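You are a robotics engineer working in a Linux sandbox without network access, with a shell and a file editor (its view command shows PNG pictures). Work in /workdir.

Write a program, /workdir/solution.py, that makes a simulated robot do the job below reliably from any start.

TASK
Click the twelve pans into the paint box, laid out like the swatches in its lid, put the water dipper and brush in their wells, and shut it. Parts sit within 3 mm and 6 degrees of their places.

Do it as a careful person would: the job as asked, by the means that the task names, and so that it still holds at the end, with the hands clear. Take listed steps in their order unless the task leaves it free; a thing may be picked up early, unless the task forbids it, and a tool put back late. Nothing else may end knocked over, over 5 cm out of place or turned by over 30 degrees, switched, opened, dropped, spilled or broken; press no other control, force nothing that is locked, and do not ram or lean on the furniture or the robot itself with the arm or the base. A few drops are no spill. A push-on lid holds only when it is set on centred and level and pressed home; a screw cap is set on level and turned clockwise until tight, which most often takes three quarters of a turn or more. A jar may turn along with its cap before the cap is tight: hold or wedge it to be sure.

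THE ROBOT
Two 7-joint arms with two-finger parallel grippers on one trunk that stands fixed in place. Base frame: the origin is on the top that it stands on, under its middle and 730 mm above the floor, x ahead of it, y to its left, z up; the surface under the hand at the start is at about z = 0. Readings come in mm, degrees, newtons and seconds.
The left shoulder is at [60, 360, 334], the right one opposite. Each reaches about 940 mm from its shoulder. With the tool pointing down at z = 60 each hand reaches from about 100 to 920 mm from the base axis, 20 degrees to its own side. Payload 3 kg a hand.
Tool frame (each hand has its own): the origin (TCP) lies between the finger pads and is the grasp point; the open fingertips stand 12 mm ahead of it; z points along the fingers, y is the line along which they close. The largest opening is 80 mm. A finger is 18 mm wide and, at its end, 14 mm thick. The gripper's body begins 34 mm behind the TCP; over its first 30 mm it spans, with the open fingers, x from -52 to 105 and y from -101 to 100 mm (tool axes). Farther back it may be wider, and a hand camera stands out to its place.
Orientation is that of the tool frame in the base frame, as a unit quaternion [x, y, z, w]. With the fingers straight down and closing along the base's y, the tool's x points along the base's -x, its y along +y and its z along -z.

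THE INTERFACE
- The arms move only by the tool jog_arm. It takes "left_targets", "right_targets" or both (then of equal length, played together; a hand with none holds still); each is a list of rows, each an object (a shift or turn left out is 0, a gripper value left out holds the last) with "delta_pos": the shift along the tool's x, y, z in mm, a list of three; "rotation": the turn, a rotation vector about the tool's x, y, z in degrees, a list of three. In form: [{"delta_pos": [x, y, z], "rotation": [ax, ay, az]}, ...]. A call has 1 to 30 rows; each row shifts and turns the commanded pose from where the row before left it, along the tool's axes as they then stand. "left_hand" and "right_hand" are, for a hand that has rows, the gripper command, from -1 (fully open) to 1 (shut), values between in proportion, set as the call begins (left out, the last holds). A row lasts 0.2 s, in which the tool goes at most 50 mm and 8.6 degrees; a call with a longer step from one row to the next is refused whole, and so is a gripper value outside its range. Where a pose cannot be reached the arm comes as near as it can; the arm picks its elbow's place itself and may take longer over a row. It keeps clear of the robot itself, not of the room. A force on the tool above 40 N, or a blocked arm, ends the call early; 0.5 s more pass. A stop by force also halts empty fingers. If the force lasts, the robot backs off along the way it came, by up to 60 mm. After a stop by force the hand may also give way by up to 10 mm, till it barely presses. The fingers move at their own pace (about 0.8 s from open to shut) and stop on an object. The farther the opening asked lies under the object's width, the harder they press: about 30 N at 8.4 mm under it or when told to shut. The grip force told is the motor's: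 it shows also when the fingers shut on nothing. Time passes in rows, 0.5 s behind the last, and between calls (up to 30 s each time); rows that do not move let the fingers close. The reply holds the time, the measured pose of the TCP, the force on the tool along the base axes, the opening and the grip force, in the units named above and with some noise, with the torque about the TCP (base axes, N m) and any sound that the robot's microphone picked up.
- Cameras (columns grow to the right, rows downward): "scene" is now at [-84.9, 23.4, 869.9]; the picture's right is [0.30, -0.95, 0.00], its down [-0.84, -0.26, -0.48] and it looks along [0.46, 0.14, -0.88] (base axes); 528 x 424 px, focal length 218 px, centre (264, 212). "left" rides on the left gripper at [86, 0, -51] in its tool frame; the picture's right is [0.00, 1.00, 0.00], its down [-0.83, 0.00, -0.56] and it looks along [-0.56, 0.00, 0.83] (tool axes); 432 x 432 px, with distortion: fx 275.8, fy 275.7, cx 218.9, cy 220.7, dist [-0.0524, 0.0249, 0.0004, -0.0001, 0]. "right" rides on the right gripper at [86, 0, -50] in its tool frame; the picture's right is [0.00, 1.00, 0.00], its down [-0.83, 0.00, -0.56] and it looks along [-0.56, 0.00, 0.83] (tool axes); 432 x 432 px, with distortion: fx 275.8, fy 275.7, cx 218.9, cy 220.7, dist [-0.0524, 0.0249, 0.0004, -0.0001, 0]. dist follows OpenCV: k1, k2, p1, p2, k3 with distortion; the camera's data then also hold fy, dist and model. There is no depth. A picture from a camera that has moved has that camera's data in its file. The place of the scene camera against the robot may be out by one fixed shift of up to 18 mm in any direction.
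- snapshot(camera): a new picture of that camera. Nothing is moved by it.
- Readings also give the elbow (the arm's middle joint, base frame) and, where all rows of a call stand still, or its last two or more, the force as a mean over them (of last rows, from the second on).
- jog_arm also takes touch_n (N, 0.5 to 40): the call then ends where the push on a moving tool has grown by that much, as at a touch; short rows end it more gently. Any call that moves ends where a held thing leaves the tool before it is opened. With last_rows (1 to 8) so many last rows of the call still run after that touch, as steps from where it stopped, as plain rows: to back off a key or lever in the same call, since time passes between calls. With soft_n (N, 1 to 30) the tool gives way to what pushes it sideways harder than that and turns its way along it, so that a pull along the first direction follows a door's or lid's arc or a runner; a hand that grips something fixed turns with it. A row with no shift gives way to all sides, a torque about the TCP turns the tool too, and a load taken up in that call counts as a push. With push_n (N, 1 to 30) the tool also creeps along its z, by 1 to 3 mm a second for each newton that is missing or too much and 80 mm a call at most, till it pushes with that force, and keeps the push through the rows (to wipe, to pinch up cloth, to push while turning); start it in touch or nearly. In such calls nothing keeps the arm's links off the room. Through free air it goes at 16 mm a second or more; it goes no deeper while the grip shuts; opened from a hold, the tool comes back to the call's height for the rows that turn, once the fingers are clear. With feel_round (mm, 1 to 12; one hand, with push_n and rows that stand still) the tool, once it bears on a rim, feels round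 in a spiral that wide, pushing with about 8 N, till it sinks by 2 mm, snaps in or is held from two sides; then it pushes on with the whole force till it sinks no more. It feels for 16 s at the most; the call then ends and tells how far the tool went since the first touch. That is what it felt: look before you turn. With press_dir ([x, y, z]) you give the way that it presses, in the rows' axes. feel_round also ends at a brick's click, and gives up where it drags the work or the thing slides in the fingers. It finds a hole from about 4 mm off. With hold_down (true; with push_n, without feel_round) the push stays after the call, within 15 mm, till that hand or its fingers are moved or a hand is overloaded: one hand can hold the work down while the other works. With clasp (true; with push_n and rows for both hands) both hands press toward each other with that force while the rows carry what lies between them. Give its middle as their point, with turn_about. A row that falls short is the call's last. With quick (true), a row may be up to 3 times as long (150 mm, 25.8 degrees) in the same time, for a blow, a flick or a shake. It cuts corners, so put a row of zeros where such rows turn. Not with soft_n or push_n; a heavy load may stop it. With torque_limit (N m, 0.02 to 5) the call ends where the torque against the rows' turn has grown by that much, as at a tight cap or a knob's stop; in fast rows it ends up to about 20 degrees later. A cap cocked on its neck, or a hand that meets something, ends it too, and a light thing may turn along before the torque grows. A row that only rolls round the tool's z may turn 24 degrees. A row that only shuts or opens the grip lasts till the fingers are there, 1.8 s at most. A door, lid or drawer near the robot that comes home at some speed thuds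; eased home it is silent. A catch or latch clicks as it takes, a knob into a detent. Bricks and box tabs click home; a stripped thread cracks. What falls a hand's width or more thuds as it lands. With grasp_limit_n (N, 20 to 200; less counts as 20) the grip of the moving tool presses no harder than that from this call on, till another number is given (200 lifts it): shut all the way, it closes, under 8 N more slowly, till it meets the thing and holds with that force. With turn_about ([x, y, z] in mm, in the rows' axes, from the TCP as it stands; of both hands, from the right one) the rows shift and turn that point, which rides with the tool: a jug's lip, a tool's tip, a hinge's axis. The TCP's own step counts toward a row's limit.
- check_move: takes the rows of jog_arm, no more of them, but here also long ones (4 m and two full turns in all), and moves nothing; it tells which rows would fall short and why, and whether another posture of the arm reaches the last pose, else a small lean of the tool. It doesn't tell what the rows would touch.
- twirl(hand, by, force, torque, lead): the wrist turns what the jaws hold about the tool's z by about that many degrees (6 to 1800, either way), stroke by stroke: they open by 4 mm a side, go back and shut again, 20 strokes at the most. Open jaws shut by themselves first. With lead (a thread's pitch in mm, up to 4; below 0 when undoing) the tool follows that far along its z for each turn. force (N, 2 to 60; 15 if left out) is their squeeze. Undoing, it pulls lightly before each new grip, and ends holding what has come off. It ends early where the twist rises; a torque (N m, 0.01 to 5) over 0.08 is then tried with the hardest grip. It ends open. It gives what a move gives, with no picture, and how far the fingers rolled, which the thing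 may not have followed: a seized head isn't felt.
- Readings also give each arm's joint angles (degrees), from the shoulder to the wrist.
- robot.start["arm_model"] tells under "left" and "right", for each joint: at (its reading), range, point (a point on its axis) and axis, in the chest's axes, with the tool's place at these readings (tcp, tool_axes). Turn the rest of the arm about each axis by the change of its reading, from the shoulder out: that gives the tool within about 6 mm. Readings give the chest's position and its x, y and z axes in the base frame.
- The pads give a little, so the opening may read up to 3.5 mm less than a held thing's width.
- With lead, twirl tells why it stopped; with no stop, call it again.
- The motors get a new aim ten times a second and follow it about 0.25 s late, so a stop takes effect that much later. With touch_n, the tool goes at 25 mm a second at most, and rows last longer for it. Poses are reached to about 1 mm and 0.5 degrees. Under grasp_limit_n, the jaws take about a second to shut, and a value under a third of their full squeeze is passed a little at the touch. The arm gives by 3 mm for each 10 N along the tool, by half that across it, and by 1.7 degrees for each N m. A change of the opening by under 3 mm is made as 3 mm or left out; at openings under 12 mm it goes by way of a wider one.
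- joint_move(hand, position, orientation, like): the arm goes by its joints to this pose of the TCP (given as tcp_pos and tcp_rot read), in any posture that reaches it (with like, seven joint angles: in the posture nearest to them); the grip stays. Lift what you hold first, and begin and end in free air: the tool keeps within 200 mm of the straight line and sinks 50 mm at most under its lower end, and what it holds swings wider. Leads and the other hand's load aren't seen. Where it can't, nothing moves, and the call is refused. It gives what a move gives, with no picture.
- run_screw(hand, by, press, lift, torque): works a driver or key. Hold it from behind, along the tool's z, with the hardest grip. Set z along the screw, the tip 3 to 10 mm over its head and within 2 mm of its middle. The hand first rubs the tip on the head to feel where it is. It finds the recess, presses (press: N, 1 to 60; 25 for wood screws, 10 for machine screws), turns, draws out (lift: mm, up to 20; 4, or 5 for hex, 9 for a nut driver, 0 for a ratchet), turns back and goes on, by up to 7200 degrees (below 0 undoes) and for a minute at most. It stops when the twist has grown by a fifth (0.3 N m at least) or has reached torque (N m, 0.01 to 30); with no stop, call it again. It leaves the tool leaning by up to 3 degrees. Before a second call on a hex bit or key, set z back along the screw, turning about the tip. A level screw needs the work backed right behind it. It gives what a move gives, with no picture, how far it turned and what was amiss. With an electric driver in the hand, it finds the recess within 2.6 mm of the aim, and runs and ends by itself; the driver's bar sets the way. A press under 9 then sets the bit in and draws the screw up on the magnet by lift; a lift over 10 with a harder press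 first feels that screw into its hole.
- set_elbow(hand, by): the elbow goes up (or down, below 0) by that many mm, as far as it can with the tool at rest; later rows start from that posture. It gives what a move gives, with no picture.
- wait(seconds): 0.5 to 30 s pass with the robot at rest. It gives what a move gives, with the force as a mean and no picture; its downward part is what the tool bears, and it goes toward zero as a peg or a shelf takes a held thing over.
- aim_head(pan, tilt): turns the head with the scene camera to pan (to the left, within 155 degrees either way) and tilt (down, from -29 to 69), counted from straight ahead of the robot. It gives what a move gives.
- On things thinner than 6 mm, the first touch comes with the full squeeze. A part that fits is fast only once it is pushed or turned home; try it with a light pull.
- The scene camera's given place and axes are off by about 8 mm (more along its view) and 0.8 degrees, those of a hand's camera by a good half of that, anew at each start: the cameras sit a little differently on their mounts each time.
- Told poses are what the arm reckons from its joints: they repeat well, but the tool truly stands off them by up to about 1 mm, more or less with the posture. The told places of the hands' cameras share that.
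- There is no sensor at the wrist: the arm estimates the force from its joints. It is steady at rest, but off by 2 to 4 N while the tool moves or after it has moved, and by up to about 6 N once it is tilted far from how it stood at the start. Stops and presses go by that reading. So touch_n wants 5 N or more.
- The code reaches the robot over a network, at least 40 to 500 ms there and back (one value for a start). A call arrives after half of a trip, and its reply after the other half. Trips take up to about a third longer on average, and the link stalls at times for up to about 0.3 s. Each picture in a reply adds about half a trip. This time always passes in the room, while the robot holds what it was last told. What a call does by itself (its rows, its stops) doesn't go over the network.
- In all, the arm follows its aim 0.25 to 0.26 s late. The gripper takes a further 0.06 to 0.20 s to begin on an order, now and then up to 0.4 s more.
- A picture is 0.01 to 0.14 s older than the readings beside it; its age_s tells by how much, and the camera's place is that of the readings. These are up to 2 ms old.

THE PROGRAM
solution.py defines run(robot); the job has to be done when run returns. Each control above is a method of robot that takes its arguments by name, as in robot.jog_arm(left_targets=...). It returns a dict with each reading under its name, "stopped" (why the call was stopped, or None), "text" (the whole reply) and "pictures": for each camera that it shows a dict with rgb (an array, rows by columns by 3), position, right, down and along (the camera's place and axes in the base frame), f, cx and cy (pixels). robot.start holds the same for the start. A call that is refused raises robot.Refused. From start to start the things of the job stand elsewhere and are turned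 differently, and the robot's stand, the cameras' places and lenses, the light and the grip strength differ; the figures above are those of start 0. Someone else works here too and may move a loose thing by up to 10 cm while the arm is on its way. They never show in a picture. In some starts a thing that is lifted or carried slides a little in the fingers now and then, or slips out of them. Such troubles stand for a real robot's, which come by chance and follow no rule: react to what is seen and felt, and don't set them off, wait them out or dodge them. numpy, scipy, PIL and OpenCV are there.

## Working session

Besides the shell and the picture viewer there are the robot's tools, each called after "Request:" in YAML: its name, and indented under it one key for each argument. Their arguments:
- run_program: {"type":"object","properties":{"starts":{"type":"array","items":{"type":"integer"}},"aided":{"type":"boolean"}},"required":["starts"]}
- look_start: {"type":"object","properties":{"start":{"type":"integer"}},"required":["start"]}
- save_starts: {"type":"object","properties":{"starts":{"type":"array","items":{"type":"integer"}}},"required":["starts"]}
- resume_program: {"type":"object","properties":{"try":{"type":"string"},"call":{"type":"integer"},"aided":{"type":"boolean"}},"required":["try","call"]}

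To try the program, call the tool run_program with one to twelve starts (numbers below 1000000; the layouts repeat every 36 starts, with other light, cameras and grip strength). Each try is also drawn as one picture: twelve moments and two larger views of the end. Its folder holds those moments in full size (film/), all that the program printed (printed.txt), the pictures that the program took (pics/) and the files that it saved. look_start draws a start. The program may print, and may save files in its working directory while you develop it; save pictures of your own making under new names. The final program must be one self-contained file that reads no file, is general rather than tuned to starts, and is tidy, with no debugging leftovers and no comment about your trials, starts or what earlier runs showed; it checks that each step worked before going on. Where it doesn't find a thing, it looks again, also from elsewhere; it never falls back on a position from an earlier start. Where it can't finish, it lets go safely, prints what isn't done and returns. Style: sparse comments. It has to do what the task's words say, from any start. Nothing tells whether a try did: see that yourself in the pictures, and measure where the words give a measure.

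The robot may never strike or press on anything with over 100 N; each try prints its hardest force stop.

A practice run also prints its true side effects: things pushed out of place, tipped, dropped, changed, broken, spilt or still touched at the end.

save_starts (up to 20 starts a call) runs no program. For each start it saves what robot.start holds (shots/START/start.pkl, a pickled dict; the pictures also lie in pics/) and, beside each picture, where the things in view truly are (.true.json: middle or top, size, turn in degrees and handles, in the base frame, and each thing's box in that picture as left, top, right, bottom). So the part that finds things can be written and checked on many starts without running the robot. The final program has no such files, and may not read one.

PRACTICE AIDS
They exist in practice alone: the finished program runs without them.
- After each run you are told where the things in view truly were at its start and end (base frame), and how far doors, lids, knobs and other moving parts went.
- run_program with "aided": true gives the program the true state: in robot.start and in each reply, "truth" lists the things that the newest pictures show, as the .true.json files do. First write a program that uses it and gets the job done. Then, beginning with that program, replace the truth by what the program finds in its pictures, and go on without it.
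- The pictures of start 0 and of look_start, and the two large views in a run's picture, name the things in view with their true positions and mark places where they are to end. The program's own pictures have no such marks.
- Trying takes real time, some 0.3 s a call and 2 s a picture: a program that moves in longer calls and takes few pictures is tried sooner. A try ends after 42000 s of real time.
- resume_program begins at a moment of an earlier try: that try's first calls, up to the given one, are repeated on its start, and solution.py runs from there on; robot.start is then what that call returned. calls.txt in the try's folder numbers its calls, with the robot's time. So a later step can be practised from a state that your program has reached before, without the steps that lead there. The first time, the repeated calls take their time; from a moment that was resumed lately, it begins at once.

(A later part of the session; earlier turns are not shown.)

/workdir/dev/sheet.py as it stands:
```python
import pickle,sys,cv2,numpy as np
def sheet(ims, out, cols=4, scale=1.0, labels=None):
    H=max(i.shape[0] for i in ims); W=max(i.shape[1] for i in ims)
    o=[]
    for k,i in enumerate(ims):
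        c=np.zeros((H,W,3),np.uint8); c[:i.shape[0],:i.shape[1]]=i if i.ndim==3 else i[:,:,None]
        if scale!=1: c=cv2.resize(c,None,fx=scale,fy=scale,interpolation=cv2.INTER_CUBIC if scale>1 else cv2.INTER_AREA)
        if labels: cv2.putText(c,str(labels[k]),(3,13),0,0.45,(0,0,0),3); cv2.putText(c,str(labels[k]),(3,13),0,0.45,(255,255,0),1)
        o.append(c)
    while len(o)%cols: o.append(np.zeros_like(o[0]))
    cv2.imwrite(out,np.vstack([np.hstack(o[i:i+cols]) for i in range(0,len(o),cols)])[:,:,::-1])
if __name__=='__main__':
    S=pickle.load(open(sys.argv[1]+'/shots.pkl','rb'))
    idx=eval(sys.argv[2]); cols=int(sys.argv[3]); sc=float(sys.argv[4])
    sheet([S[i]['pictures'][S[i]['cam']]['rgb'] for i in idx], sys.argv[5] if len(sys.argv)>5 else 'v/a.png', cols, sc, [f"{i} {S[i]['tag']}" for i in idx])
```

```bash
cd /workdir && cat src/e_scene.py
```

```text
# The scene

Seat = collections.namedtuple('Seat', 'shape pose')
SEATS = [Seat(shape, pose(p=(*xy, shape.half[2] - WELL_DEPTH)))
         for shape, xy in [(PAN, well) for well in WELLS] + [(DIPPER, DIPPER_WELL), (BRUSH, GROOVE)]]
SURVEYS = (((200, 230), (400, 270), (600, 270), (800, 250), (800, 10), (600, 10), (400, 10), (190, 20)),
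           ((130, 110), (250, 340), (500, 340), (730, 330), (880, 160), (700, 110), (720, -70), (490, -50),
            (320, 140), (260, -70)))
MATCH = 0.36


def contents(box, filled):
    return [SEATS[k].shape.block(box @ SEATS[k].pose) for k in filled]


class Part:
    def __init__(self, shape, T=None, colours=()):
        self.shape, self.pose, self.colours = shape, T, list(colours)
        self.views, self.failures = [], 0


class Scene:
    """What is known of the box and the loose parts, and the looking that keeps it true."""

    def __init__(self, robot):
        self.arm = Arm(robot, 'left', self.obstacles)
        self.camera = Camera(robot, self.arm)
        self.board = self.box = self.swatches = None
        self.lid_angle = LID_OPEN
        self.parts, self.filled, self.leads = [], set(), []
        self.surveys = itertools.cycle(SURVEYS)

    def furniture(self):
        """The table, the board, and the room kept clear for the leaflet and the rags beside it."""
        table = block((-300, -600, -50), (1300, 700, 0))
        if self.board is None:
            return [table, block((0, -150, 0), (1000, 450, 100)), block((150, -500, 0), (900, -200, 280))]
        leaflet = self.board @ pose(turn(EX, -60), (0, -BOARD_HALF[1] - 10, -BOARD_HEIGHT))
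        return [table, block((*-BOARD_HALF, -BOARD_HEIGHT), (*BOARD_HALF, 0), self.board),
                block((-270, -305, -20), (310, 0, 0), leaflet), block((410, -90, 0), (600, 110, 55), self.board)]

    def box_blocks(self):
        if self.box is None:
            return []
        return [base_block(self.box)] + lid_blocks(self.box, self.lid_angle) + contents(self.box, self.filled)

    def loose_blocks(self, but=None, grow=0.0):
        return [part.shape.block(part.pose, grow) for part in self.parts if part is not but]

    def obstacles(self, but=None):
        return np.array(self.furniture() + self.box_blocks() + self.loose_blocks(but, 1.0))

    def occluders(self, but=None):
        return np.array(list(ROBOT_FEET) + self.box_blocks() + self.loose_blocks(but))

    def trays(self):
        """The frames of the deck and of the open lid's inside."""
        return self.box, lid_frame(self.box, LID_OPEN) @ pose(p=(0, LID_LENGTH / 2, LID_WALL - LID_DEPTH))

    def on_box(self, point):
        return any(beyond(tray, BOX_HALF, point) < 0 and apply(inv(tray), point)[2] > -3 for tray in self.trays())

    def supports(self, point):
        """Frames on the surfaces that a part near this point may rest on."""
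        deck, lid = self.trays()
        off_board, off_deck = beyond(self.board, BOARD_HALF, point), beyond(deck, BOX_HALF, point)
        if off_deck > 8 and self.on_box(point):
            levels = [(lid, 0), (lid, 3)]
        else:
            ground = [(self.board, -BOARD_HEIGHT)] * int(off_board > -12) + [(self.board, 0)] * int(off_board < 8)
            levels = ground * int(off_deck > -10) + [(deck, z) for z in (-4.5, -2, 0, 8)] * int(off_deck <= 8)
        return [frame @ pose(p=(*apply(inv(frame), point)[:2], z)) for frame, z in levels]

    def missing(self):
        """The shapes that have a free seat for which no likely part is known."""
        served = {k for part, (k, doubt) in self.seats_for_parts().items()
                  if (doubt < 3 or not part.colours) and part.failures < 4}
        return [shape for shape in (PAN, DIPPER, BRUSH) if set(self.free_seats(shape)) - served]

    def free_seats(self, shape):
        return [k for k, seat in enumerate(SEATS) if seat.shape is shape and k not in self.filled]

    def look(self, target, distance, toward=EZ, roll=None):
        """A list of one picture of the target, taken from about that way; empty if out of reach."""
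        leans = [(0, 0)] + list(itertools.product((15, 30, 45), range(0, 360, 45)))
        framings = ((1.0, 0), (1.35, 0), (1.0, 20))
        lean, heading, spin, farther, aside = np.array(
            [(*a, r, *b) for a, r, b in itertools.product(leans, range(0, 360, 30), framings)], float).T
        R = swing(EZ, toward) @ turn(EZ, heading) @ turn(EY, lean) @ turn(EZ, spin - heading)
        eyes = target + R[:, :, 2] * distance * farther[:, None]
        goals = pose(R @ DOWN @ turn(EX, -aside), eyes) @ inv(self.camera.mount)
        costs = lean / 3 + (farther - 1) * 20 + aside / 8
        if roll is not None:
            costs += np.abs((spin - roll + 180) % 360 - 180) / 5
        if self.arm.begin_any(goals[:, None], costs, self.arm.body(), self.obstacles(), 16.0) is None:
            note('no look', target)  #D
            return []
        return [self.camera.shoot()]

    def look_round(self, target, distance, heading=0):
        ways = turn(EZ, heading + np.arange(0, 360, 120)) @ turn(EY, 30) @ EZ
        return [view for way in ways for view in self.look(target, distance, way)]

    def survey(self):
        return [view for xy in next(self.surveys) for view in self.look(np.r_[xy, 0.0], 290)]

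    def explore(self):
        views = []
        for _ in range(3):
            views += self.survey()
            box, match = find_box(views)
            note('box', untwist(box), match)  #D
            if match > 0.6:
                break
        else:
            raise Trouble('the open paint box was not found')
        self.box, self.board = box, find_board(views)
        close = []
        for roll in (0, 120, 240):
            close += self.look(box[:3, 3], 190, EZ, roll)
        for heading in (0, 120, 240):
            close += self.look(box[:3, 3], 180, turn(EZ, heading) @ turn(EY, 35) @ EZ, heading - 90)
        self.box = calibrate(self.camera, close, box)
        for view in views:
            view.place(self.camera)
        self.board = find_board(views)
        note('box', untwist(self.box), 'corr', untwist(self.camera.correction), np.array([fit_box([v], self.box, ())[1] for v in close]), 'board', untwist(self.board))  #D
        self.read_lid()
        self.review(views + close)

    def read_lid(self):
        lid = lid_frame(self.box, LID_OPEN)
        for distance, lean in ((230, 0.5), (280, 0.0), (200, 1.0), (320, 0.5)):
            for view in self.look(apply(lid, SWATCHES.mean(0)), distance, swing(EZ, lid[:3, 2], lean) @ EZ):
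                self.swatches = read_swatches(view, self.box)
                if self.swatches is not None:
                    return
        raise Trouble('the swatches in the lid could not be read')

    def track_box(self, view):
        """Follow a small shift of the box; False if it is not there."""
        for spans in ((4, 2.5, 2), (30, 16, 8, 4, 2.5, 2)):
            box, match = fit_box([view], self.box, spans, self.filled, 3.0)
            note('  track box', untwist(inv(self.box) @ box), match)  #D
            if match > (0.3 if norm(untwist(inv(self.box) @ box)) < 1.5 else 0.62):
                self.box = box
                return True
        return False

    def regain_box(self):
        """Look for the box from above, after it has been moved."""
        for attempt in range(3):
            views = self.survey() if attempt else self.look(self.box[:3, 3], 330)
            box, match = find_box(views, self.filled) if views else (None, 0)
            note('regain box', match)  #D
            if match > 0.55:
                self.box = box
                return
        raise Trouble('the paint box was not found again')

    def showing(self, views, point, part=None):
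        """The nearest views in which a place or part is plain to see; on the box one is too few."""
        around = point + 9 * RING[::9] if part is None else apply(part.pose, 0.8 * part.shape.half * RING[::9])
        occluders = self.occluders(part)
        seen = [view for view in views if view.shows(view.project(around), 8).all()
                and angle_between(view.eye - point, EZ) < 62
                and not hidden(view.eye, point + 6 * EZ, occluders, 1.0)]
        if len(seen) == 1 and self.on_box(point):
            return []
        return sorted(seen, key=lambda view: norm(view.eye - point))[:3]

    def search(self, views, part, point):
        """The best resting pose for a part near a point."""
        shape, occluders, supports = part.shape, self.occluders(part), self.supports(point)
        R, span, axes = shape.attitudes, np.arange(-7.5, 8, 1.5), supports[0][:3, :3]
        poses = np.concatenate([support @ pose(R, shape.depth(R)[:, None] * EZ) for support in supports])
        sigmas = (9, 9, 1.0, 3, 3, 20) if shape is BRUSH else (9, 9, 1.0, 12, 12, 20)
        fit = search_part(views, shape, poses, grid(span, span, [0]) @ axes.T, sigmas, occluders, axes)
        R, centre = fit.pose[:3, :3], fit.pose[:3, 3]
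        if shape is BRUSH:
            side = unit(np.cross(EZ, R[:, 0]))
            R = np.c_[R[:, 0], side, np.cross(R[:, 0], side)]
            blue = sample(blueness(views[0]), views[0].project(apply(pose(R, centre), HANDLE))).mean()
            fit = Fit(pose(R, centre), fit.evidence, fit.match * (blue > 0.5))
        upward = max(np.r_[R.T, -R.T], key=lambda axis: dot(axis, axes[:, 2]))
        if fit.match < 0.1 or angle_between(upward, axes[:, 2]) > 10:
            return fit
        R, sight = swing(upward, axes[:, 2]) @ R, centre - views[0].eye
        rise = min((dot(support[:3, 3] - centre, axes[:, 2]) + shape.depth(axes.T @ R) for support in supports),
                   key=abs)
        flat = fit_part(views, shape, pose(R, centre + sight * rise / dot(sight, axes[:, 2])),
                        (3, 3, 0.4, 0.1, 0.1, 5), occluders, axes)
        return fit if shape is BRUSH and fit.evidence > 1.25 * flat.evidence + 10 else flat

    def borne_out(self, part, T, views):
        fit = fit_part(views, part.shape, T, (0.3, 0.3, 0.3, 1, 1, 1), self.occluders(part), reaches=(1.5, 1, 1))
        return fit.match > MATCH - 0.06

    def place(self, part, views, point):
        """Fit a part to new views, and to its earlier ones if it has lain still; False if it is not there."""
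        fit = self.search(views + part.views, part, point)
        if part.views and not all(self.borne_out(part, fit.pose, some) for some in (views, part.views)):
            part.views, part.colours = [], []
            fit = self.search(views, part, point)
        if fit.match > 0.28 or part.pose is not None: note('  place', part.shape.name, fit.pose[:3, 3], 'tilt %.0f ev %.0f m %.2f' % (angle_between(fit.pose[:3, 2], EZ), *fit[1:]), len(views), len(part.views))  #D
        if fit.match < MATCH or fit.evidence < 25 * len(views):
            return False
        part.pose, part.views = fit.pose, (views + part.views)[:3]
        if part.shape is PAN:
            part.colours += [colour_costs(view, part.pose, self.swatches) for view in views
                             if angle_between(view.eye - part.pose[:3, 3], part.pose[:3, 2]) < 68]
        return True

    def discover(self, views, point, shapes):
        seen = self.showing(views, point)
        if not seen or any(distance_to(point, b[None]) < 5 for b in self.loose_blocks()):
            return
        for part in map(Part, shapes):
            if self.free_seats(part.shape) and self.place(part, seen, point):
                others = np.array(self.loose_blocks() + contents(self.box, self.filled) + list(ROBOT_FEET))
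                if clearance(part.shape.block(part.pose)[None, None], others)[0] > -3.5:
                    return self.parts.append(part)

    def review(self, views):
        """Bring the list of loose parts up to date with these pictures."""
        if not views:
            return
        for part in list(self.parts):
            seen = self.showing(views, part.pose[:3, 3], part)
            if seen and not self.place(part, seen, part.pose[:3, 3]):
                self.parts.remove(part)
                self.leads.append(part.pose[:3, 3])
        fixed = list(ROBOT_FEET) + self.box_blocks()
        if BRUSH in self.missing():
            for point in find_handle(views, 13.0, fixed):
                self.discover(views, point, [BRUSH])
        for _, xy in find_spots(views, fixed):
            self.discover(views, np.r_[xy, 13.0], [PAN, DIPPER])

    def search_tray(self, tray):
        """Look for a part that has come to lie on the deck or in the lid."""
        views = self.look_round(tray[:3, 3], 190)
        if BRUSH in self.missing():
            for point in find_handle(views, tray[2, 3] + 9, ()):
                self.discover(views, point, [BRUSH])
        finds = []
        for shape in set(self.missing()) - {BRUSH}:
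            for point in apply(tray, grid(np.linspace(-98, 98, 14), np.linspace(-68, 68, 10), [9])):
                seen = self.showing(views, point)
                if seen:
                    finds.append((self.search(seen, Part(shape), point), shape))
        note('tray', [(f.pose[:3, 3].round(), round(f.evidence), round(f.match, 2)) for f, _ in sorted(finds, key=lambda find: -find[0].evidence)[:5]])  #D
        for fit, shape in sorted(finds, key=lambda find: -find[0].evidence):
            if shape in self.missing() and fit.match > MATCH and fit.evidence > 50:
                self.discover(views, fit.pose[:3, 3], [shape])

    def strike_off(self, k):
        self.filled.remove(k)
        self.leads.append((self.box @ SEATS[k].pose)[:3, 3])

    def follow_leads(self):
        """Look for missing parts round the places where they were last."""
        leads, self.leads = self.leads, []
        for near in reversed(leads):
            if self.missing():
                self.review(self.look(near, 240))
            if self.missing():
                self.review(self.look_round(near, 240))
            for tray in sorted(self.trays(), key=lambda tray: beyond(tray, BOX_HALF, near)):
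                if self.missing() and beyond(tray, BOX_HALF, near) < 60:
                    self.search_tray(tray)

    def search_everywhere(self):
        for _ in SURVEYS:
            if self.missing():
                self.review(self.survey())
        for tray in self.trays():
            if self.missing():
                self.search_tray(tray)

    def seats_for_parts(self):
        """Match the loose parts to the free seats, the pans by colour: {part: (seat, doubt)}."""
        matches = {part: (self.free_seats(part.shape)[0], 0.0) for part in self.parts
                   if part.shape is not PAN and self.free_seats(part.shape)}
        pans, seats = [part for part in self.parts if part.shape is PAN], self.free_seats(PAN)
        if pans and seats:
            costs = np.array([np.mean(pan.colours or [np.full(len(WELLS), 3.0)], axis=0) for pan in pans])
            for i, j in zip(*linear_sum_assignment(costs[:, seats])):
                matches[pans[i]] = seats[j], costs[i, seats[j]] - costs[i].min() if pans[i].colours else np.inf
        return matches
```

Request:
run_program:
  starts: [0,1,2,11]
  aided: true

```text
start 0: the program ran to its end; ended at 989 s after 770 calls; force stops 0; side effects: none; picture: runs/016_start0/film.png
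truly, at the start (base frame, mm): paint box middle [441.0, 216.0, 12.0], turned 39.0 degrees; water dipper middle [148.0, -27.0, 17.0], turned 91.0 degrees; watercolor brush middle [724.0, -17.0, 14.0], turned 162.0 degrees; yellow paint pan middle [290.0, 146.0, 15.0], turned 162.0 degrees; orange paint pan middle [199.0, 102.0, 15.0], turned 10.0 degrees; red paint pan middle [222.0, 334.0, 7.0], turned -132.0 degrees; pink paint pan middle [603.0, 298.0, 7.0], turned -158.0 degrees; purple paint pan middle [85.0, 193.0, 10.0], turned -91.0 degrees; blue paint pan middle [627.0, 251.0, 7.0], turned 180.0 degrees; teal paint pan middle [113.0, 97.0, 15.0], turned -111.0 degrees; green paint pan middle [615.0, 198.0, 7.0], turned 86.0 degrees; beige paint pan middle [812.0, 299.0, 7.0], turned 156.0 degrees; brown paint pan middle [625.0, 151.0, 15.0], turned -27.0 degrees; gray paint pan middle [725.0, 311.0, 7.0], turned -67.0 degrees; black paint pan middle [476.0, 56.0, 15.0], turned -20.0 degrees; green project board middle [450.0, 10.0, 4.0], turned -180.0 degrees
truly, at the end (base frame, mm): paint box middle [439.0, 212.0, 11.0], turned 35.0 degrees; water dipper middle [486.0, 273.0, 19.0], turned -160.0 degrees; watercolor brush middle [468.0, 174.0, 21.0], turned 35.0 degrees; yellow paint pan middle [350.0, 204.0, 20.0], turned 35.0 degrees; orange paint pan middle [369.0, 218.0, 20.0], turned -146.0 degrees; red paint pan middle [388.0, 231.0, 19.0], turned -145.0 degrees; pink paint pan middle [407.0, 244.0, 18.0], turned -144.0 degrees; purple paint pan middle [427.0, 258.0, 18.0], turned 35.0 degrees; blue paint pan middle [446.0, 271.0, 17.0], turned -145.0 degrees; teal paint pan middle [378.0, 163.0, 22.0], turned -145.0 degrees; green paint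 pan middle [397.0, 177.0, 21.0], turned 35.0 degrees; beige paint pan middle [417.0, 190.0, 21.0], turned 35.0 degrees; brown paint pan middle [436.0, 204.0, 20.0], turned 35.0 degrees; gray paint pan middle [455.0, 217.0, 20.0], turned -145.0 degrees; black paint pan middle [475.0, 230.0, 19.0], turned 35.0 degrees; paint box lid middle [439.0, 212.0, 31.0], turned to -0.0 degrees (shut 0.0, open 150.0)
truly, parts that move: paint box lid turns from 0 (shut) to 150 (open) degrees: 150 at the start, -0 to 150 on the way, -0 at the end
Trying again: no way to take hold of a pan.
Trying again: no way to take hold of a pan.
Trying again: no way to take hold of a pan.
The paint box is filled and shut.
cpu 85 s, wall 885 s, 771 calls, 96 pictures

start 1: the program ran to its end; ended at 1092 s after 789 calls; force stops 0; side effects: none; picture: runs/016_start1/film.png
truly, at the start (base frame, mm): paint box middle [450.0, 100.0, 15.0], turned -180.0 degrees; water dipper middle [214.0, -91.0, 17.0], turned -175.0 degrees; watercolor brush middle [706.0, -66.0, 14.0], turned -63.0 degrees; yellow paint pan middle [270.0, 62.0, 15.0], turned 132.0 degrees; orange paint pan middle [208.0, 65.0, 15.0], turned 60.0 degrees; red paint pan middle [115.0, 235.0, 7.0], turned 46.0 degrees; pink paint pan middle [681.0, 74.0, 15.0], turned 130.0 degrees; purple paint pan middle [64.0, 57.0, 13.0], turned -106.0 degrees; blue paint pan middle [554.0, 249.0, 7.0], turned -30.0 degrees; teal paint pan middle [115.0, 101.0, 15.0], turned -157.0 degrees; green paint pan middle [575.0, 184.0, 12.0], turned -167.0 degrees; beige paint pan middle [761.0, 96.0, 15.0], turned 93.0 degrees; brown paint pan middle [660.0, 226.0, 7.0], turned 162.0 degrees; gray paint pan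 middle [767.0, 161.0, 15.0], turned -139.0 degrees; black paint pan middle [404.0, 243.0, 7.0], turned 100.0 degrees; paint box lid middle [450.0, -35.0, 46.0], turned to 150.0 degrees (shut 0.0, open 150.0)
truly, at the end (base frame, mm): paint box middle [450.0, 100.0, 15.0], turned -180.0 degrees; water dipper middle [377.0, 78.0, 26.0], turned 82.0 degrees; watercolor brush middle [450.0, 149.0, 23.0], turned 180.0 degrees; yellow paint pan middle [529.0, 56.0, 24.0], turned -180.0 degrees; orange paint pan middle [505.0, 56.0, 24.0], turned -180.0 degrees; red paint pan middle [482.0, 56.0, 24.0], turned -180.0 degrees; pink paint pan middle [458.0, 56.0, 24.0], turned -180.0 degrees; purple paint pan middle [46.0, 46.0, 7.0], turned -74.0 degrees; blue paint pan middle [411.0, 56.0, 24.0], turned -180.0 degrees; teal paint pan middle [528.0, 106.0, 24.0], turned 180.0 degrees; green paint pan middle [505.0, 106.0, 24.0], turned -180.0 degrees; beige paint pan middle [481.0, 106.0, 24.0], turned 0.0 degrees; brown paint pan middle [458.0, 106.0, 24.0], turned 180.0 degrees; gray paint pan middle [434.0, 106.0, 24.0], turned -179.0 degrees; black paint pan middle [411.0, 106.0, 24.0], turned 0.0 degrees; paint box lid middle [451.0, -35.0, 46.0], turned to 150.0 degrees (shut 0.0, open 150.0)
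truly, parts that move: paint box lid turns from 0 (shut) to 150 (open) degrees: 150 at the start, 150 to 150 on the way, 150 at the end
Trying again: the fingers missed a pan.
Not done: 1 pan not in place, lid not shut.
cpu 417 s, wall 1253 s, 790 calls, 134 pictures

start 2: the program ran to its end; ended at 1066 s after 777 calls; force stops 0; side effects: none; picture: runs/016_start2/film.png
truly, at the start (base frame, mm): paint box middle [574.0, 199.0, 12.0], turned -6.0 degrees; water dipper middle [293.0, -14.0, 17.0], turned 149.0 degrees; watercolor brush middle [862.0, -39.0, 14.0], turned 28.0 degrees; yellow paint pan middle [612.0, 53.0, 15.0], turned -137.0 degrees; orange paint pan middle [244.0, 278.0, 7.0], turned -160.0 degrees; red paint pan middle [240.0, 50.0, 15.0], turned -37.0 degrees; pink paint pan middle [691.0, 88.0, 15.0], turned -145.0 degrees; purple paint pan middle [174.0, 153.0, 15.0], turned 63.0 degrees; blue paint pan middle [712.0, 307.0, 7.0], turned -160.0 degrees; teal paint pan middle [284.0, 146.0, 15.0], turned -169.0 degrees; green paint pan middle [720.0, 179.0, 13.0], turned 154.0 degrees; beige paint pan middle [851.0, 236.0, 7.0], turned -77.0 degrees; brown paint pan middle [762.0, 90.0, 15.0], turned -71.0 degrees; gray paint pan middle [897.0, 93.0, 15.0], turned -119.0 degrees; black paint pan middle [427.0, 240.0, 7.0], turned 86.0 degrees; paint box lid middle [588.0, 335.0, 34.0], turned to 150.0 degrees (shut 0.0, open 150.0)
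truly, at the end (base frame, mm): paint box middle [577.0, 198.0, 12.0], turned -5.0 degrees; water dipper middle [652.0, 214.0, 22.0], turned -153.0 degrees; watercolor brush middle [574.0, 150.0, 24.0], turned -5.0 degrees; yellow paint pan middle [504.0, 250.0, 17.0], turned 174.0 degrees; orange paint pan middle [527.0, 248.0, 17.0], turned 174.0 degrees; red paint pan middle [550.0, 245.0, 17.0], turned -5.0 degrees; pink paint pan middle [574.0, 243.0, 17.0], turned 174.0 degrees; purple paint pan middle [597.0, 241.0, 18.0], turned 175.0 degrees; blue paint pan middle [621.0, 239.0, 18.0], turned 175.0 degrees; teal paint pan middle [499.0, 200.0, 21.0], turned 174.0 degrees; green paint pan middle [522.0, 198.0, 21.0], turned 175.0 degrees; beige paint pan middle [546.0, 196.0, 21.0], turned 175.0 degrees; brown paint pan middle [569.0, 193.0, 21.0], turned -6.0 degrees; gray paint pan middle [593.0, 191.0, 21.0], turned -6.0 degrees; black paint pan middle [616.0, 189.0, 22.0], turned 175.0 degrees; paint box lid middle [577.0, 199.0, 32.0], turned to -0.0 degrees (shut 0.0, open 150.0)
truly, parts that move: paint box lid turns from 0 (shut) to 150 (open) degrees: 150 at the start, -0 to 150 on the way, -0 at the end
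The paint box is filled and shut.
cpu 97 s, wall 937 s, 778 calls, 104 pictures

start 11: the program ran to its end; ended at 1185 s after 822 calls; force stops 0; side effects: none; picture: runs/016_start11/film.png
truly, at the start (base frame, mm): paint box middle [450.0, 100.0, 15.0], turned 180.0 degrees; water dipper middle [162.0, -44.0, 17.0], turned 66.0 degrees; watercolor brush middle [685.0, -54.0, 14.0], turned 133.0 degrees; yellow paint pan middle [310.0, 161.0, 15.0], turned 148.0 degrees; orange paint pan middle [106.0, 83.0, 15.0], turned 35.0 degrees; red paint pan middle [205.0, 306.0, 7.0], turned -11.0 degrees; pink paint pan middle [438.0, 231.0, 7.0], turned 174.0 degrees; purple paint pan middle [202.0, 219.0, 7.0], turned 124.0 degrees; blue paint pan middle [693.0, 251.0, 7.0], turned -16.0 degrees; teal paint pan middle [56.0, 134.0, 10.0], turned -47.0 degrees; green paint pan middle [672.0, 115.0, 15.0], turned 71.0 degrees; beige paint pan middle [771.0, 257.0, 7.0], turned -87.0 degrees; brown paint pan middle [571.0, 250.0, 7.0], turned 82.0 degrees; gray paint pan middle [658.0, 52.0, 15.0], turned 21.0 degrees; black paint pan middle [337.0, 231.0, 7.0], turned -3.0 degrees; paint box lid middle [450.0, -35.0, 46.0], turned to 150.0 degrees (shut 0.0, open 150.0)
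truly, at the end (base frame, mm): paint box middle [451.0, 100.0, 15.0], turned 180.0 degrees; water dipper middle [377.0, 78.0, 26.0], turned -38.0 degrees; watercolor brush middle [449.0, 149.0, 23.0], turned 180.0 degrees; yellow paint pan middle [528.0, 56.0, 24.0], turned 180.0 degrees; orange paint pan middle [505.0, 56.0, 24.0], turned 0.0 degrees; red paint pan middle [481.0, 56.0, 24.0], turned 0.0 degrees; pink paint pan middle [458.0, 56.0, 24.0], turned 180.0 degrees; purple paint pan middle [434.0, 56.0, 24.0], turned 180.0 degrees; blue paint pan middle [411.0, 56.0, 24.0], turned 1.0 degrees; teal paint pan middle [529.0, 106.0, 24.0], turned 1.0 degrees; green paint pan middle [505.0, 106.0, 24.0], turned 180.0 degrees; beige paint pan middle [482.0, 106.0, 24.0], turned 180.0 degrees; brown paint pan middle [458.0, 106.0, 24.0], turned 0.0 degrees; gray paint pan middle [435.0, 106.0, 24.0], turned 0.0 degrees; black paint pan middle [411.0, 106.0, 24.0], turned 0.0 degrees; paint box lid middle [451.0, 101.0, 35.0], turned to -0.0 degrees (shut 0.0, open 150.0)
truly, parts that move: paint box lid turns from 0 (shut) to 150 (open) degrees: 150 at the start, -0 to 150 on the way, -0 at the end
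Trying again: the part slipped out of the fingers.
Trying again: the part slipped out of the fingers.
The paint box is filled and shut.
cpu 229 s, wall 1122 s, 823 calls, 112 pictures
```

```bash
cd /workdir && python3 dev/rep.py 016 2>&1 | cut -c1-230 | head -90
```

```text
== 016_start0
   [220] PRINT Trying again: no way to take hold of a pan.
   [226] STOW pan 4 inf [ 85.43 191.79   9.52] 0 t 300.80
   [557] DRAW BOX [ 23.14 -27.58   0.  ] 3
   [577] PRINT Trying again: no way to take hold of a pan.
   [590] DRAW BOX [ 23.14 -27.58   0.  ] 3
   [606] PRINT Trying again: no way to take hold of a pan.
   [730] DRAW BOX [-44.17  50.67  -0.  ] 3
   [770] PRINT The paint box is filled and shut.
   [770] PRINT cpu 85 s, wall 885 s, 771 calls, 96 pictures
   out of reach 0   min track 0.71, max press 33, snaps 14, set downs 5
== 016_start1
   [551] PRINT Trying again: the fingers missed a pan.
   [582] tray [(array([479.,  55.,  28.]), 131, np.float64(0.55)), (array([479.,  55.,  29.]), 123, np.float64(0.23)), (array([507., 
   [645] tray [(array([479.,  55.,  28.]), 127, np.float64(0.55)), (array([479.,  55.,  28.]), 125, np.float64(0.54)), (array([479., 
   [655] tray [(array([455.,  21.,  31.]), 56, np.float64(0.09)), (array([395.,  22.,  30.]), 51, np.float64(0.25)), (array([475.,  2
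   [744] tray [(array([528., 106.,  24.]), 180, np.float64(0.66)), (array([528., 106.,  24.]), 180, np.float64(0.66)), (array([479., 
   [754] tray [(array([503.,  26.,  23.]), 54, np.float64(0.24)), (array([395.,  22.,  30.]), 53, np.float64(0.22)), (array([521.,  2
   [789] PRINT Not done: 1 pan not in place, lid not shut.
   [789] PRINT cpu 417 s, wall 1253 s, 790 calls, 134 pictures
   out of reach 0   min track 0.84, max press 23, snaps 11, set downs 3
== 016_start11
   [109] PRINT Trying again: the part slipped out of the fingers.
   [134] tray [(array([457.,  56.,  24.]), 162, np.float64(0.67)), (array([457.,  56.,  24.]), 160, np.float64(0.67)), (array([434., 
   [198] PRINT Trying again: the part slipped out of the fingers.
   [222] tray [(array([528.,  56.,  24.]), 173, np.float64(0.74)), (array([528.,  56.,  25.]), 167, np.float64(0.71)), (array([528., 
   [661] STOW pan 6 inf [ 56.54 133.95   9.52] 0 t 957.00
   [822] PRINT The paint box is filled and shut.
   [822] PRINT cpu 229 s, wall 1122 s, 823 calls, 112 pictures
   out of reach 0   min track 0.83, max press 21, snaps 12, set downs 7
== 016_start2
   [559]    REFUSED joint_move it found no way there; nothing moved
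   [561]    REFUSED joint_move it found no way there; nothing moved
   [563]    REFUSED joint_move it found no way there; nothing moved
   [564]    REFUSED joint_move it found no way there; nothing moved
   [566]    REFUSED joint_move it found no way there; nothing moved
   [567]    REFUSED joint_move it found no way there; nothing moved
   [569]    REFUSED joint_move it found no way there; nothing moved
   [777] PRINT The paint box is filled and shut.
   [777] PRINT cpu 97 s, wall 937 s, 778 calls, 104 pictures
   out of reach 0   min track 0.83, max press 23, snaps 12, set downs 7
```

```bash
cd /workdir && grep -n "right\|missed" runs/016_start1/notes.txt | cut -c1-250; cat dev/nt.sh; cat dev/calls.py; cat dev/lg.py; cat dev/off.py
```

```text
247:[551] PRINT Trying again: the fingers missed a pan.
#!/bin/bash
# nt.sh RUN from to
awk -v a=$2 -v b=$3 '{i=substr($1,2,length($1)-2)+0; if(i>=a&&i<=b) print}' /workdir/runs/$1/notes.txt | grep -v " press " | cut -c1-${4:-180}
import sys,pickle,numpy as np
np.set_printoptions(suppress=True,precision=0,linewidth=200)
L=pickle.load(open(f'/workdir/runs/{sys.argv[1]}/log.pkl','rb')); side=sys.argv[4] if len(sys.argv)>4 else 'left'
for i in range(int(sys.argv[2]),int(sys.argv[3])+1):
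    n,kw,r=L[i]
    x=[np.array(kw['position']),np.array(kw['like'])] if n=='joint_move' else [{k:(len(v) if 'targ' in k else round(v,2)) for k,v in kw.items() if k!='camera'}]
    print(i,n[:5],*x,*(['->',np.array(r[side+'_tcp_pos']),np.array(r[side+'_joint angles']),r[side+'_opening'],np.array(r[side+'_wrist_force'])] if isinstance(r,dict) and side+'_tcp_pos' in r and n not in('wait','snapshot','check_move') else []))
import pickle,sys,numpy as np
sys.path.insert(0,'/workdir/dev')
from sheet import sheet
def load(run): return pickle.load(open(f'/workdir/runs/{run}/log.pkl','rb'))
if __name__=='__main__':
    L=load(sys.argv[1]); snaps=[i for i,l in enumerate(L) if l[0]=='snapshot']
    idx=eval(sys.argv[2]); cols=int(sys.argv[3]); sc=float(sys.argv[4])
    sheet([list(L[i][2]['pictures'].values())[0]['rgb'] for i in idx], sys.argv[5] if len(sys.argv)>5 else 'v/a.png', cols, sc, idx)
"""offline: load the sources and rebuild views from a log"""
import pickle,sys,re,glob,numpy as np
sys.path.insert(0,'/workdir/dev')
from sheet import sheet
np.set_printoptions(suppress=True,precision=2,linewidth=170)
for _f in sorted(glob.glob('/workdir/src/*.py')):
    exec(compile(open(_f).read(),_f,'exec'),globals())
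class FakeRobot:
    def __init__(s,start): s.start=start
class Log:
    def __init__(s,run,corr=None):
        s.L=pickle.load(open(f'/workdir/runs/{run}/log.pkl','rb'))
        s.robot=FakeRobot(s.L[0][2]); s.arm=Arm(s.robot,'left',None); s.cam=Camera(s.robot,s.arm)
        s.snaps=[i for i,l in enumerate(s.L) if l[0]=='snapshot']
        for i in s.snaps:
            s.arm.reading=s.reading(i); s.cam.mounts.append(inv(s.arm.tool)@told_pose(s.L[i][2]['pictures']['left']))
        if corr is not None: s.cam.correction=twist(np.array(corr))
    def reading(s,i):
        while not(isinstance(s.L[i][2],dict) and 'left_tcp_pos' in s.L[i][2]): i-=1
        return s.L[i][2]
    def view(s,i):
        v=View(s.L[i][2]['pictures']['left'],s.cam,s.reading(i)['left_opening'],None); v.i=i; v.raw=s.L[i][2]['pictures']['left']['rgb']; return v
    def truth(s,upto):
        tr={}
        for l in s.L[:upto+1]:
            if isinstance(l[2],dict):
                for t in l[2].get('truth',[]): tr[t['name']]=t
        return tr
CORR={'009_start15':[2.81,1.39,4.27,0.21,0.12,0.22],'009_start0':[-4.24,1.83,-1.68,-0.43,-0.66,-0.07]}
BOX={'009_start15':[559.84,208.13,19.62,-2.63,0.94,36.49],'009_start0':[441.73,217.22,19.13,-2.56,0.74,39.55]}
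def draw(v,shape,T,size=160,mm=50,lines=True):
    c=v.project(T[:3,3]); z=v.focal[0]/v.local(T[:3,3])[2]; k=size/(mm*z)
    M=np.array([[k,0,size/2-k*c[0]],[0,k,size/2-k*c[1]]])
    im=cv2.warpAffine(v.raw,M,(size,size),flags=cv2.INTER_CUBIC)
    if lines:
        P,_,_,w=shape.edges(T,v.eye)
        for p,wi,kd in zip(v.project(P),w,shape.kinds):
            if wi>0: cv2.circle(im,tuple(np.round((M@np.r_[p,1])*16).astype(int)),14,(0,255,255) if kd==PAINT else (255,0,255),-1,cv2.LINE_AA,4)
    return im
def note(*a): print(*['%.2f'%x if isinstance(x,(float,np.floating)) else x for x in a])
def open_run(run):
    notes=open(f'/workdir/runs/{run}/notes.txt').read().split('\n')
    m=[re.search(r'box \[(.*?)\] corr \[(.*?)\].*board \[(.*?)\]',l) for l in notes]; m=[x for x in m if x][0]
    g=Log(run,np.array(m[2].split(),float)); g.box=twist(np.array(m[1].split(),float)); g.board=twist(np.array(m[3].split(),float)); g.notes=notes
    return g
```

```bash
cd /workdir && dev/nt.sh 016_start1 535 790 260 | grep -v "tray" | head -70; python3 dev/calls.py 016_start1 537 575
```

```text
[537]   track box [-0.05  0.13 -0.08  0.09  0.07 -0.02] 0.91
[537]   seated 2 [-0.06 -0.01 -0.07  0.08 -0.26  0.12] [82.43  0.8 ]
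[541]   place pan [63.8  57.35 11.8 ] tilt 24 ev 287 m 0.82 1 2
[541] STOW pan 4 0.00 [63.8  57.35 11.8 ] 3 t 614.80
[543] grasp left FETCH [ -4.81   6.45   7.85 127.18 -44.25  71.84] cost 47.85 lean 41.56 [ 54.5   7.1  16.4 167.1 102.5  37.9  -0.7]
[546]   hover [-0.02 -0.1  -0.07 -0.04  0.03  0.08] 0.94 [63.74 57.4  11.7 ]
[549]   gripped 0.00 36.29 [0.21 0.57 0.13]
[551] PRINT Trying again: the fingers missed a pan.
[556]   place pan [55.38 50.76 10.31] tilt 11 ev 37 m 0.15 1 0
[556]   place pan [46.1  46.71  6.44] tilt 0 ev 84 m 0.55 1 0
[556]   place dipper [41.87 52.7  16.97] tilt 90 ev 23 m 0.29 1 0
[561]   place pan [560.49 188.31  13.91] tilt 34 ev 29 m 0.06 1 0
[573]   place pan [517.01 416.6   13.94] tilt 34 ev 18 m 0.31 1 0
[582]   place pan [509.64  55.78  25.87] tilt 26 ev 99 m 0.32 3 0
[612]   place brush [705.91 -65.34  13.69] tilt 0 ev 330 m 0.62 1 2
[612]   place dipper [213.62 -91.13  16.33] tilt 0 ev 136 m 0.58 1 1
[612]   place pan [44.68 46.85 14.08] tilt 42 ev 83 m 0.73 1 0
[612]   place dipper [47.26 48.86 16.98] tilt 90 ev 43 m 0.42 1 0
[612]   place pan [941.24  55.96  10.98] tilt 68 ev 23 m 0.36 1 0
[612]   place pan [880.15 -13.47  13.6 ] tilt 33 ev 24 m 0.32 1 0
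[612]   place dipper [873.4   -4.27  17.  ] tilt 90 ev 11 m 0.30 1 0
[636]   place brush [705.98 -65.36  13.81] tilt 0 ev 556 m 0.59 2 3
[636]   place dipper [213.63 -91.18  16.32] tilt 0 ev 187 m 0.56 1 2
[636]   place pan [45.34 46.47  6.49] tilt 0 ev 56 m 0.35 1 0
[636]   place dipper [54.09 46.88 17.08] tilt 101 ev 33 m 0.29 1 0
[636]   place pan [219.85 426.7   13.79] tilt 57 ev 23 m 0.29 1 0
[636]   place pan [958.71   7.81  10.93] tilt 80 ev 9 m 0.30 1 0
[636]   place pan [415.82 428.28  13.82] tilt 59 ev 21 m 0.30 1 0
[636]   place dipper [581.13 184.35  25.16] tilt 90 ev 36 m 0.29 3 0
[645]   place pan [486.45  55.79  26.15] tilt 23 ev 108 m 0.33 3 0
[645]   place pan [502.94  55.52  26.22] tilt 0 ev 103 m 0.45 3 0
[645]   place pan [524.74  54.86  28.36] tilt 0 ev 90 m 0.49 2 0
[645]   place pan [524.74  54.86  28.36] tilt 0 ev 89 m 0.49 2 0
[645]   place pan [524.74  54.87  28.36] tilt 0 ev 89 m 0.49 2 0
[645]   place pan [524.79  54.87  28.36] tilt 0 ev 89 m 0.49 2 0
[659]   place dipper [213.95 -90.97  16.63] tilt 0 ev 292 m 0.58 1 3
[659] STOW dipper 12 0.00 [213.95 -90.97  16.63] 0 t 869.50
[661] grasp left direct [  0.     0.    11.   109.58 142.8    0.  ] cost 0.00 lean 0.00 [ 70.2  18.6   0.8 141.2  -1.   20.2  -5.4]
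[664]   hover [ 0.12  0.05  0.19 -0.06 -0.03  0.06] 0.66 [214.07 -90.93  16.83]
[667]   gripped 32.70 34.00 [ 0.06 -0.08  0.36]
[674]   track box [-0.01  0.38  0.12  0.02 -0.16  0.01] 0.86
[674]   held [ -0.03   0.   -11.27   0.09  -0.16   0.  ] slide [-0.05  0.21 -0.16] [-0.    0.33  0.01] [ 67.69  66.92 -30.89]
[675]   above [-0.16 -0.04 -0.14] [-0.06 -0.16 -0.28]
[676]   touch [-0.17 -0.24  0.36] [-0.3  0.5  2.9]
[681]   track box [ 0.14 -0.08 -0.1  -0.05 -0.05  0.04] 0.91
[681]   seated 12 [ 0.15  0.08  0.2  -0.21 -1.24  0.  ] [76.21  0.62]
[711]   place brush [705.89 -65.61  13.7 ] tilt 0 ev 411 m 0.58 1 3
[711]   place pan [44.79 46.96 13.99] tilt 42 ev 81 m 0.73 1 0
[711]   place pan [879.79 -13.88  13.63] tilt 31 ev 21 m 0.28 1 0
[735]   place brush [706.   -65.52  13.92] tilt 0 ev 531 m 0.60 2 3
[735]   place pan [45.61 46.68  6.49] tilt 0 ev 56 m 0.36 1 0
[735]   place pan [219.91 427.09  13.77] tilt 59 ev 22 m 0.29 1 0
[735]   place pan [897.3   84.94  15.02] tilt 90 ev 8 m 0.32 2 0
[735]   place pan [414.62 429.71  11.01] tilt 63 ev 21 m 0.28 1 0
[744]   place pan [483.87  56.41  28.49] tilt 0 ev 111 m 0.44 3 0
[744]   place pan [505.06  55.73  23.61] tilt 0 ev 32 m 0.32 3 0
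[744]   place pan [481.36 105.68  23.69] tilt 0 ev 30 m 0.51 3 0
[744]   place pan [483.8  105.31  28.54] tilt 0 ev 112 m 0.38 3 0
[757]   place brush [705.76 -65.53  13.73] tilt 0 ev 413 m 0.64 1 3
[757] STOW brush 13 0.00 [705.76 -65.53  13.73] 0 t 1052.40
[759] grasp left direct [-14.    0.    9.7   0.  180.    0. ] cost 0.00 lean 0.00 [ 28.6  59.    6.5  66.7  -6.6  54.8 -27. ]
[762]   hover [ 0.18  0.13  0.09  0.02 -0.05 -0.03] 0.60 [705.97 -65.63  13.82]
[765]   gripped 11.80 12.50 [-0.91 -0.29 -0.42]
[772]   track box [-0.05  0.2   0.43  0.    0.05  0.03] 0.89
[772]   held [14.27  0.   -9.01 -0.2   0.08 -0.07] slide [-0.06  0.08 -0.6 ] [-0.01  0.41 -0.11] [54.22 46.54 37.46]
[778]   above [-0.81  0.16  0.72] [-0.05 -0.14 -0.14]
[779]   touch [-0.62 -0.44  3.42] [-1.4 -0.9  0.1]
[784]   track box [ 0.1  -0.16 -0.24  0.06  0.08 -0.03] 0.94
[784]   seated 13 [-0.13 -0.16  0.88 -0.08  0.9  -0.37] [90.14  0.45]
[787]   track box [-0.09 -0.02  0.24  0.03  0.07  0.02] 0.94
537 snaps {}
538 jog_a {'left_targets': 1} -> [481.  56. 105.] [ 36.  18.  -0. 134.  -0.  29.  36.] 79.4 [-1.  0. -0.]
539 joint [135.  54.  89.] [ 57.  -2.  20. 166.  37.  23.  42.] -> [134.  54.  89.] [ 50.  -2.  27. 166.  38.  23.  42.] 79.4 [-0. -1. -0.]
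540 wait {'seconds': 0.5}
541 snaps {}
542 joint [88. 76. 52.] [ 54.   7.  17. 167. 102.  38.  -0.] -> [88. 77. 52.] [ 54.   7.  16. 167. 102.  38.  -1.] 79.4 [ 1.  0. -0.]
543 check {'left_targets': 2}
544 jog_a {'left_targets': 2, 'left_hand': -0.27} -> [89. 77. 52.] [ 54.   7.  16. 167. 102.  38.  -0.] 50.5 [ 1.  0. -1.]
545 wait {'seconds': 0.5}
546 snaps {}
547 jog_a {'left_targets': 1} -> [80. 70. 39.] [ 55.  11.  17. 165. 106.  37.  -4.] 50.5 [0. 0. 0.]
548 jog_a {'left_targets': 5, 'touch_n': 8} -> [68. 61. 22.] [ 57.  17.  18. 162. 111.  36.  -8.] 50.5 [-0.  1. -1.]
549 jog_a {'left_targets': 2, 'left_hand': 1.0} -> [68. 61. 22.] [ 57.  16.  18. 162. 111.  36.  -8.] 0.0 [-0.  1. -0.]
550 jog_a {'left_targets': 2, 'left_hand': -0.27} -> [68. 61. 22.] [ 57.  16.  18. 162. 111.  36.  -8.] 50.5 [-0.  1. -0.]
551 jog_a {'left_targets': 2} -> [88. 77. 52.] [ 54.   7.  17. 167. 102.  38.  -0.] 50.5 [-1.  0. -1.]
552 jog_a {'left_targets': 1} -> [88. 77. 67.] [ 54.   3.  17. 169.  99.  39.   4.] 50.5 [-0.  0. -1.]
553 jog_a {'left_targets': 2, 'left_hand': -1.0} -> [88. 77. 67.] [ 54.   3.  17. 169.  99.  39.   4.] 79.8 [-0.  0. -1.]
554 joint [117.  74.  99.] [ 74.  -4.  22. 168. 103.   1. -10.] -> [117.  74. 100.] [ 66.  -4.  30. 169. 101.   2.  -8.] 79.8 [ 0. -1.  0.]
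555 wait {'seconds': 0.5}
556 snaps {}
557 jog_a {'left_targets': 8} -> [139. -18. 340.] [ 31. -49.  41. 154.  45.  61.  40.] 79.8 [-1.  0. -0.]
558 jog_a {'left_targets': 1} -> [141. -28. 340.] [ 30. -47.  43. 152.  45.  60.  40.] 79.8 [-0.  0.  0.]
559 joint [590. 187.  79.] [ 24.  32.  -7. 112.   9.  53.  75.] -> [590. 187.  79.] [ 23.  32.  -6. 112.   9.  53.  76.] 79.8 [-0. -1.  0.]
560 wait {'seconds': 0.5}
561 snaps {}
562 joint [590. 221. 163.] [ -4.  22.  11. 116.  31.  61.  46.] -> [590. 221. 164.] [ -4.  22.  10. 116.  31.  61.  46.] 79.8 [-0.  1. -0.]
563 wait {'seconds': 0.5}
564 snaps {}
565 joint [643. 228. 141.] [-4. 37.  8. 95. 32. 77. 87.] -> [643. 228. 142.] [-4. 37.  7. 96. 32. 77. 86.] 79.8 [-1.  0.  1.]
566 wait {'seconds': 0.5}
567 snaps {}
568 joint [570. 249. 156.] [ -5.  20.  11. 119.  24.  62. -18.] -> [570. 249. 156.] [ -6.  20.  11. 119.  24.  62. -18.] 79.8 [-1. -0. -0.]
569 wait {'seconds': 0.5}
570 snaps {}
571 joint [564.  95. 141.] [ 40.  41.  -6.  88. -18.  90.  20.] -> [564.  95. 141.] [ 40.  41.  -6.  88. -18.  90.  20.] 79.8 [ 2.  0. -0.]
572 wait {'seconds': 0.5}
573 snaps {}
574 joint [532.  75.  90.] [ 26.  63.   3.  60.   7. 118.  -7.] -> [532.  75.  90.] [ 25.  63.   5.  59.   6. 118.  -6.] 79.8 [1. 0. 1.]
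575 wait {'seconds': 0.5}
```

```bash
cd /workdir && python3 dev/lg.py 016_start1 '[541,546,556]' 3 1.2 v/a.png
```

```text
(no output)
```

View /workdir/v/a.png

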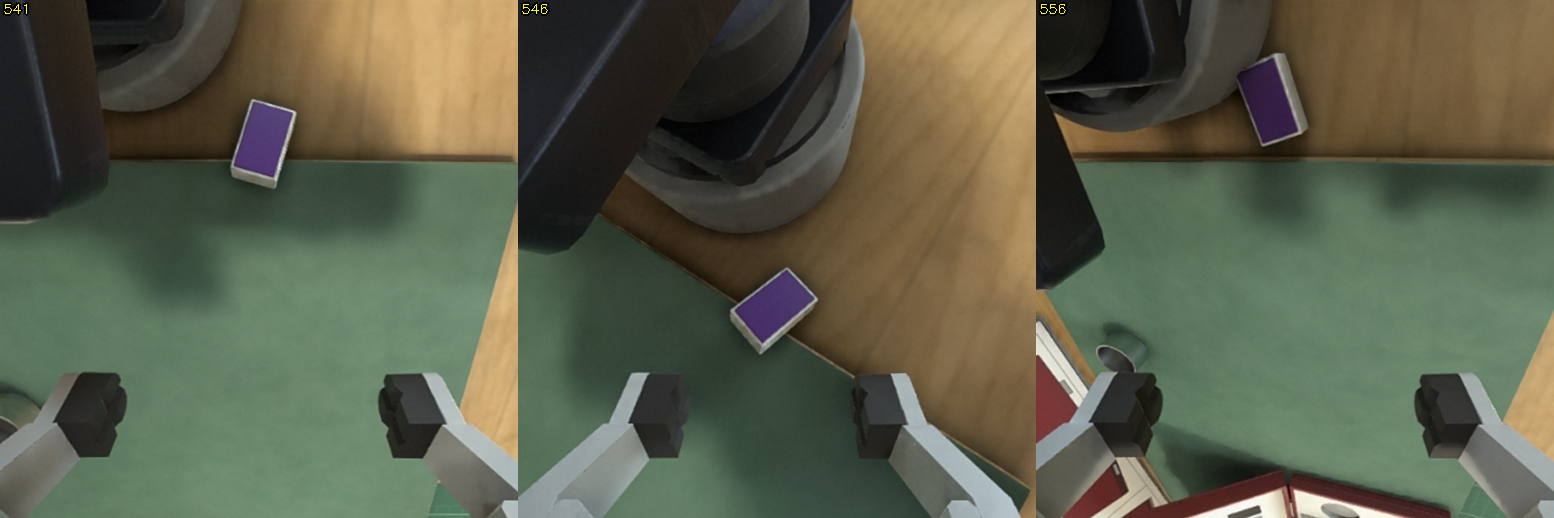

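```bash
cd /workdir && cat dev/plan_all.py; cat /tmp/t4.py; cat dev/ed.py; nproc
```

```text
import sys,time,json; sys.path.insert(0,'/workdir/dev')
from off import *
def truth_scene(s):
    st=pickle.load(open(f'/workdir/shots/{s}/start.pkl','rb')); tr={}
    for f in glob.glob(f'/workdir/shots/{s}/**/*.true.json',recursive=True):
        j=json.load(open(f))
        for t in (j if isinstance(j,list) else j.get('things',j.get('truth'))): tr[t['name']]=t
    sc=Scene(FakeRobot(st)); b=tr['paint box']
    def bad(c): return sum(((np.abs(np.array(t['centre'][:2])-c)<BOARD_HALF).all())!=(t['foot_top_z'][0]>4) for n,t in tr.items() if ('pan' in n or 'dip' in n or 'brush' in n) and t['tilt']<3)+abs(c[0]-b['centre'][0])/1000
    sc.board=pose(p=(*min(grid((450,500,550),(10,60)),key=bad),8))
    sc.box=pose(turn(EX,-b['tilt'])@turn(EZ,b['yaw']),np.array(b['centre'])+7*EZ)
    for n,t in tr.items():
        sh=PAN if 'pan' in n else DIPPER if 'dipper' in n else BRUSH if 'brush' in n else None
        if sh:
            p=Part(sh); R=turn(EZ,t['yaw']); p.name=n; p.tilt=t['tilt']
            if t['tilt']>80: R=R@turn(EY,90)
            elif t['tilt']>3: R=turn(EX,-t['tilt'])@R
            p.pose=pose(R,(*t['centre'][:2],t['foot_top_z'][0]+sh.depth(R))); sc.parts.append(p)
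    return sc
if __name__=='__main__':
  for s in range(36):
    sc=truth_scene(s); arm=sc.arm; out=[]; t0=time.time(); n=len(sc.parts)
    for p in sorted(sc.parts,key=lambda p:((PAN,DIPPER,BRUSH).index(p.shape),norm(p.pose[:3,3]-sc.box[:3,3]))):
        G,O,C,D=grasp_options(p); sizes,so=np.unique(O,return_inverse=True); B=np.array([hand_blocks(x) for x in sizes])[so]; goals=p.pose@G
        r=next(arm.choices(np.stack([backed(goals,HOVER),goals],1),C,B,sc.obstacles(p),1.0),None)
        if r is None and Hand(sc,Arm(sc.arm.robot,'right',sc.obstacles)).can_reach(p): out.append('RIGHT '+p.name[:6])
        elif r is None: out.append('NONE %s %s t%d'%(p.name[:6],p.pose[:2,3],p.tilt))
        elif not D[r[0]]: out.append('f' if C[r[0]]<39 else '%s %s t%d c%.0f l%.0f'%(p.name[:6],p.pose[:2,3],p.tilt,C[r[0]]-30,angle_between(goals[r[0]][:3,2],-EZ)))
        sc.parts.remove(p)
    ways=grid((-45, 45, -75, 75), (0, 180), (30, 20), (0, -15, 15, -30, 30)); paths=np.array([lid_sweep(sc.box,*w) for w in ways])
    L=[ways[i].astype(int).tolist() for i,q in arm.choices(paths,np.abs(ways) @ (0.1, 0, -0.3, 0.1),hand_blocks(46),np.array(sc.furniture()+[base_block(sc.box)]),2.0)]
    print(s,n,'%.1fs'%(time.time()-t0),'lid',len(L),L[:1],'|'.join(out))
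import sys; sys.path.insert(0,'/workdir/dev')
from plan_all import *
sc=truth_scene(1); p=[p for p in sc.parts if 'purple' in p.name][0]; sc.parts=[p]; print(untwist(p.pose))
G,O,C,D=grasp_options(p)
for mode in (0,1,2):
  for h in (Hand(sc,Arm(sc.arm.robot,'right',sc.obstacles)),Hand(sc,Arm(sc.arm.robot,'left',sc.obstacles)))[mode>0:]:
    paths,costs,B,obs,m=h.approaches(p,G,O,C); model=h.arm.model; tr=model.trunk
    if mode==1: model.trunk=model.trunk[4:]
    if mode==2: model.low[4]=-160; model.high[4]=160
    R=list(itertools.islice(h.arm.choices(paths,costs,B,obs,m),3)); model.trunk=tr
    for i,q in R:
        q,_=model.solve(paths[i,1:],q,0,10)
        print(mode,h.arm.side,untwist(G[i])[:3],'%.0f'%C[i],q.round(),model.link_gaps(q,obs),paths[i,1,:3,2])
def sub(f,a,b,n=1):
    f=[x for x in __import__('glob').glob('/workdir/src/%s_*.py'%f)][0] if len(f)==1 else f
    s=open(f).read(); assert s.count(a)>=1,(f,a); open(f,'w').write(s.replace(a,b) if n==0 else s.replace(a,b,n))
def between(f,a,b,new):
    f=[x for x in __import__('glob').glob('/workdir/src/%s_*.py'%f)][0] if len(f)==1 else f
    s=open(f).read(); i=s.index(a); j=s.index(b,i) if b else len(s); open(f,'w').write(s[:i]+new+s[j:])
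2
```

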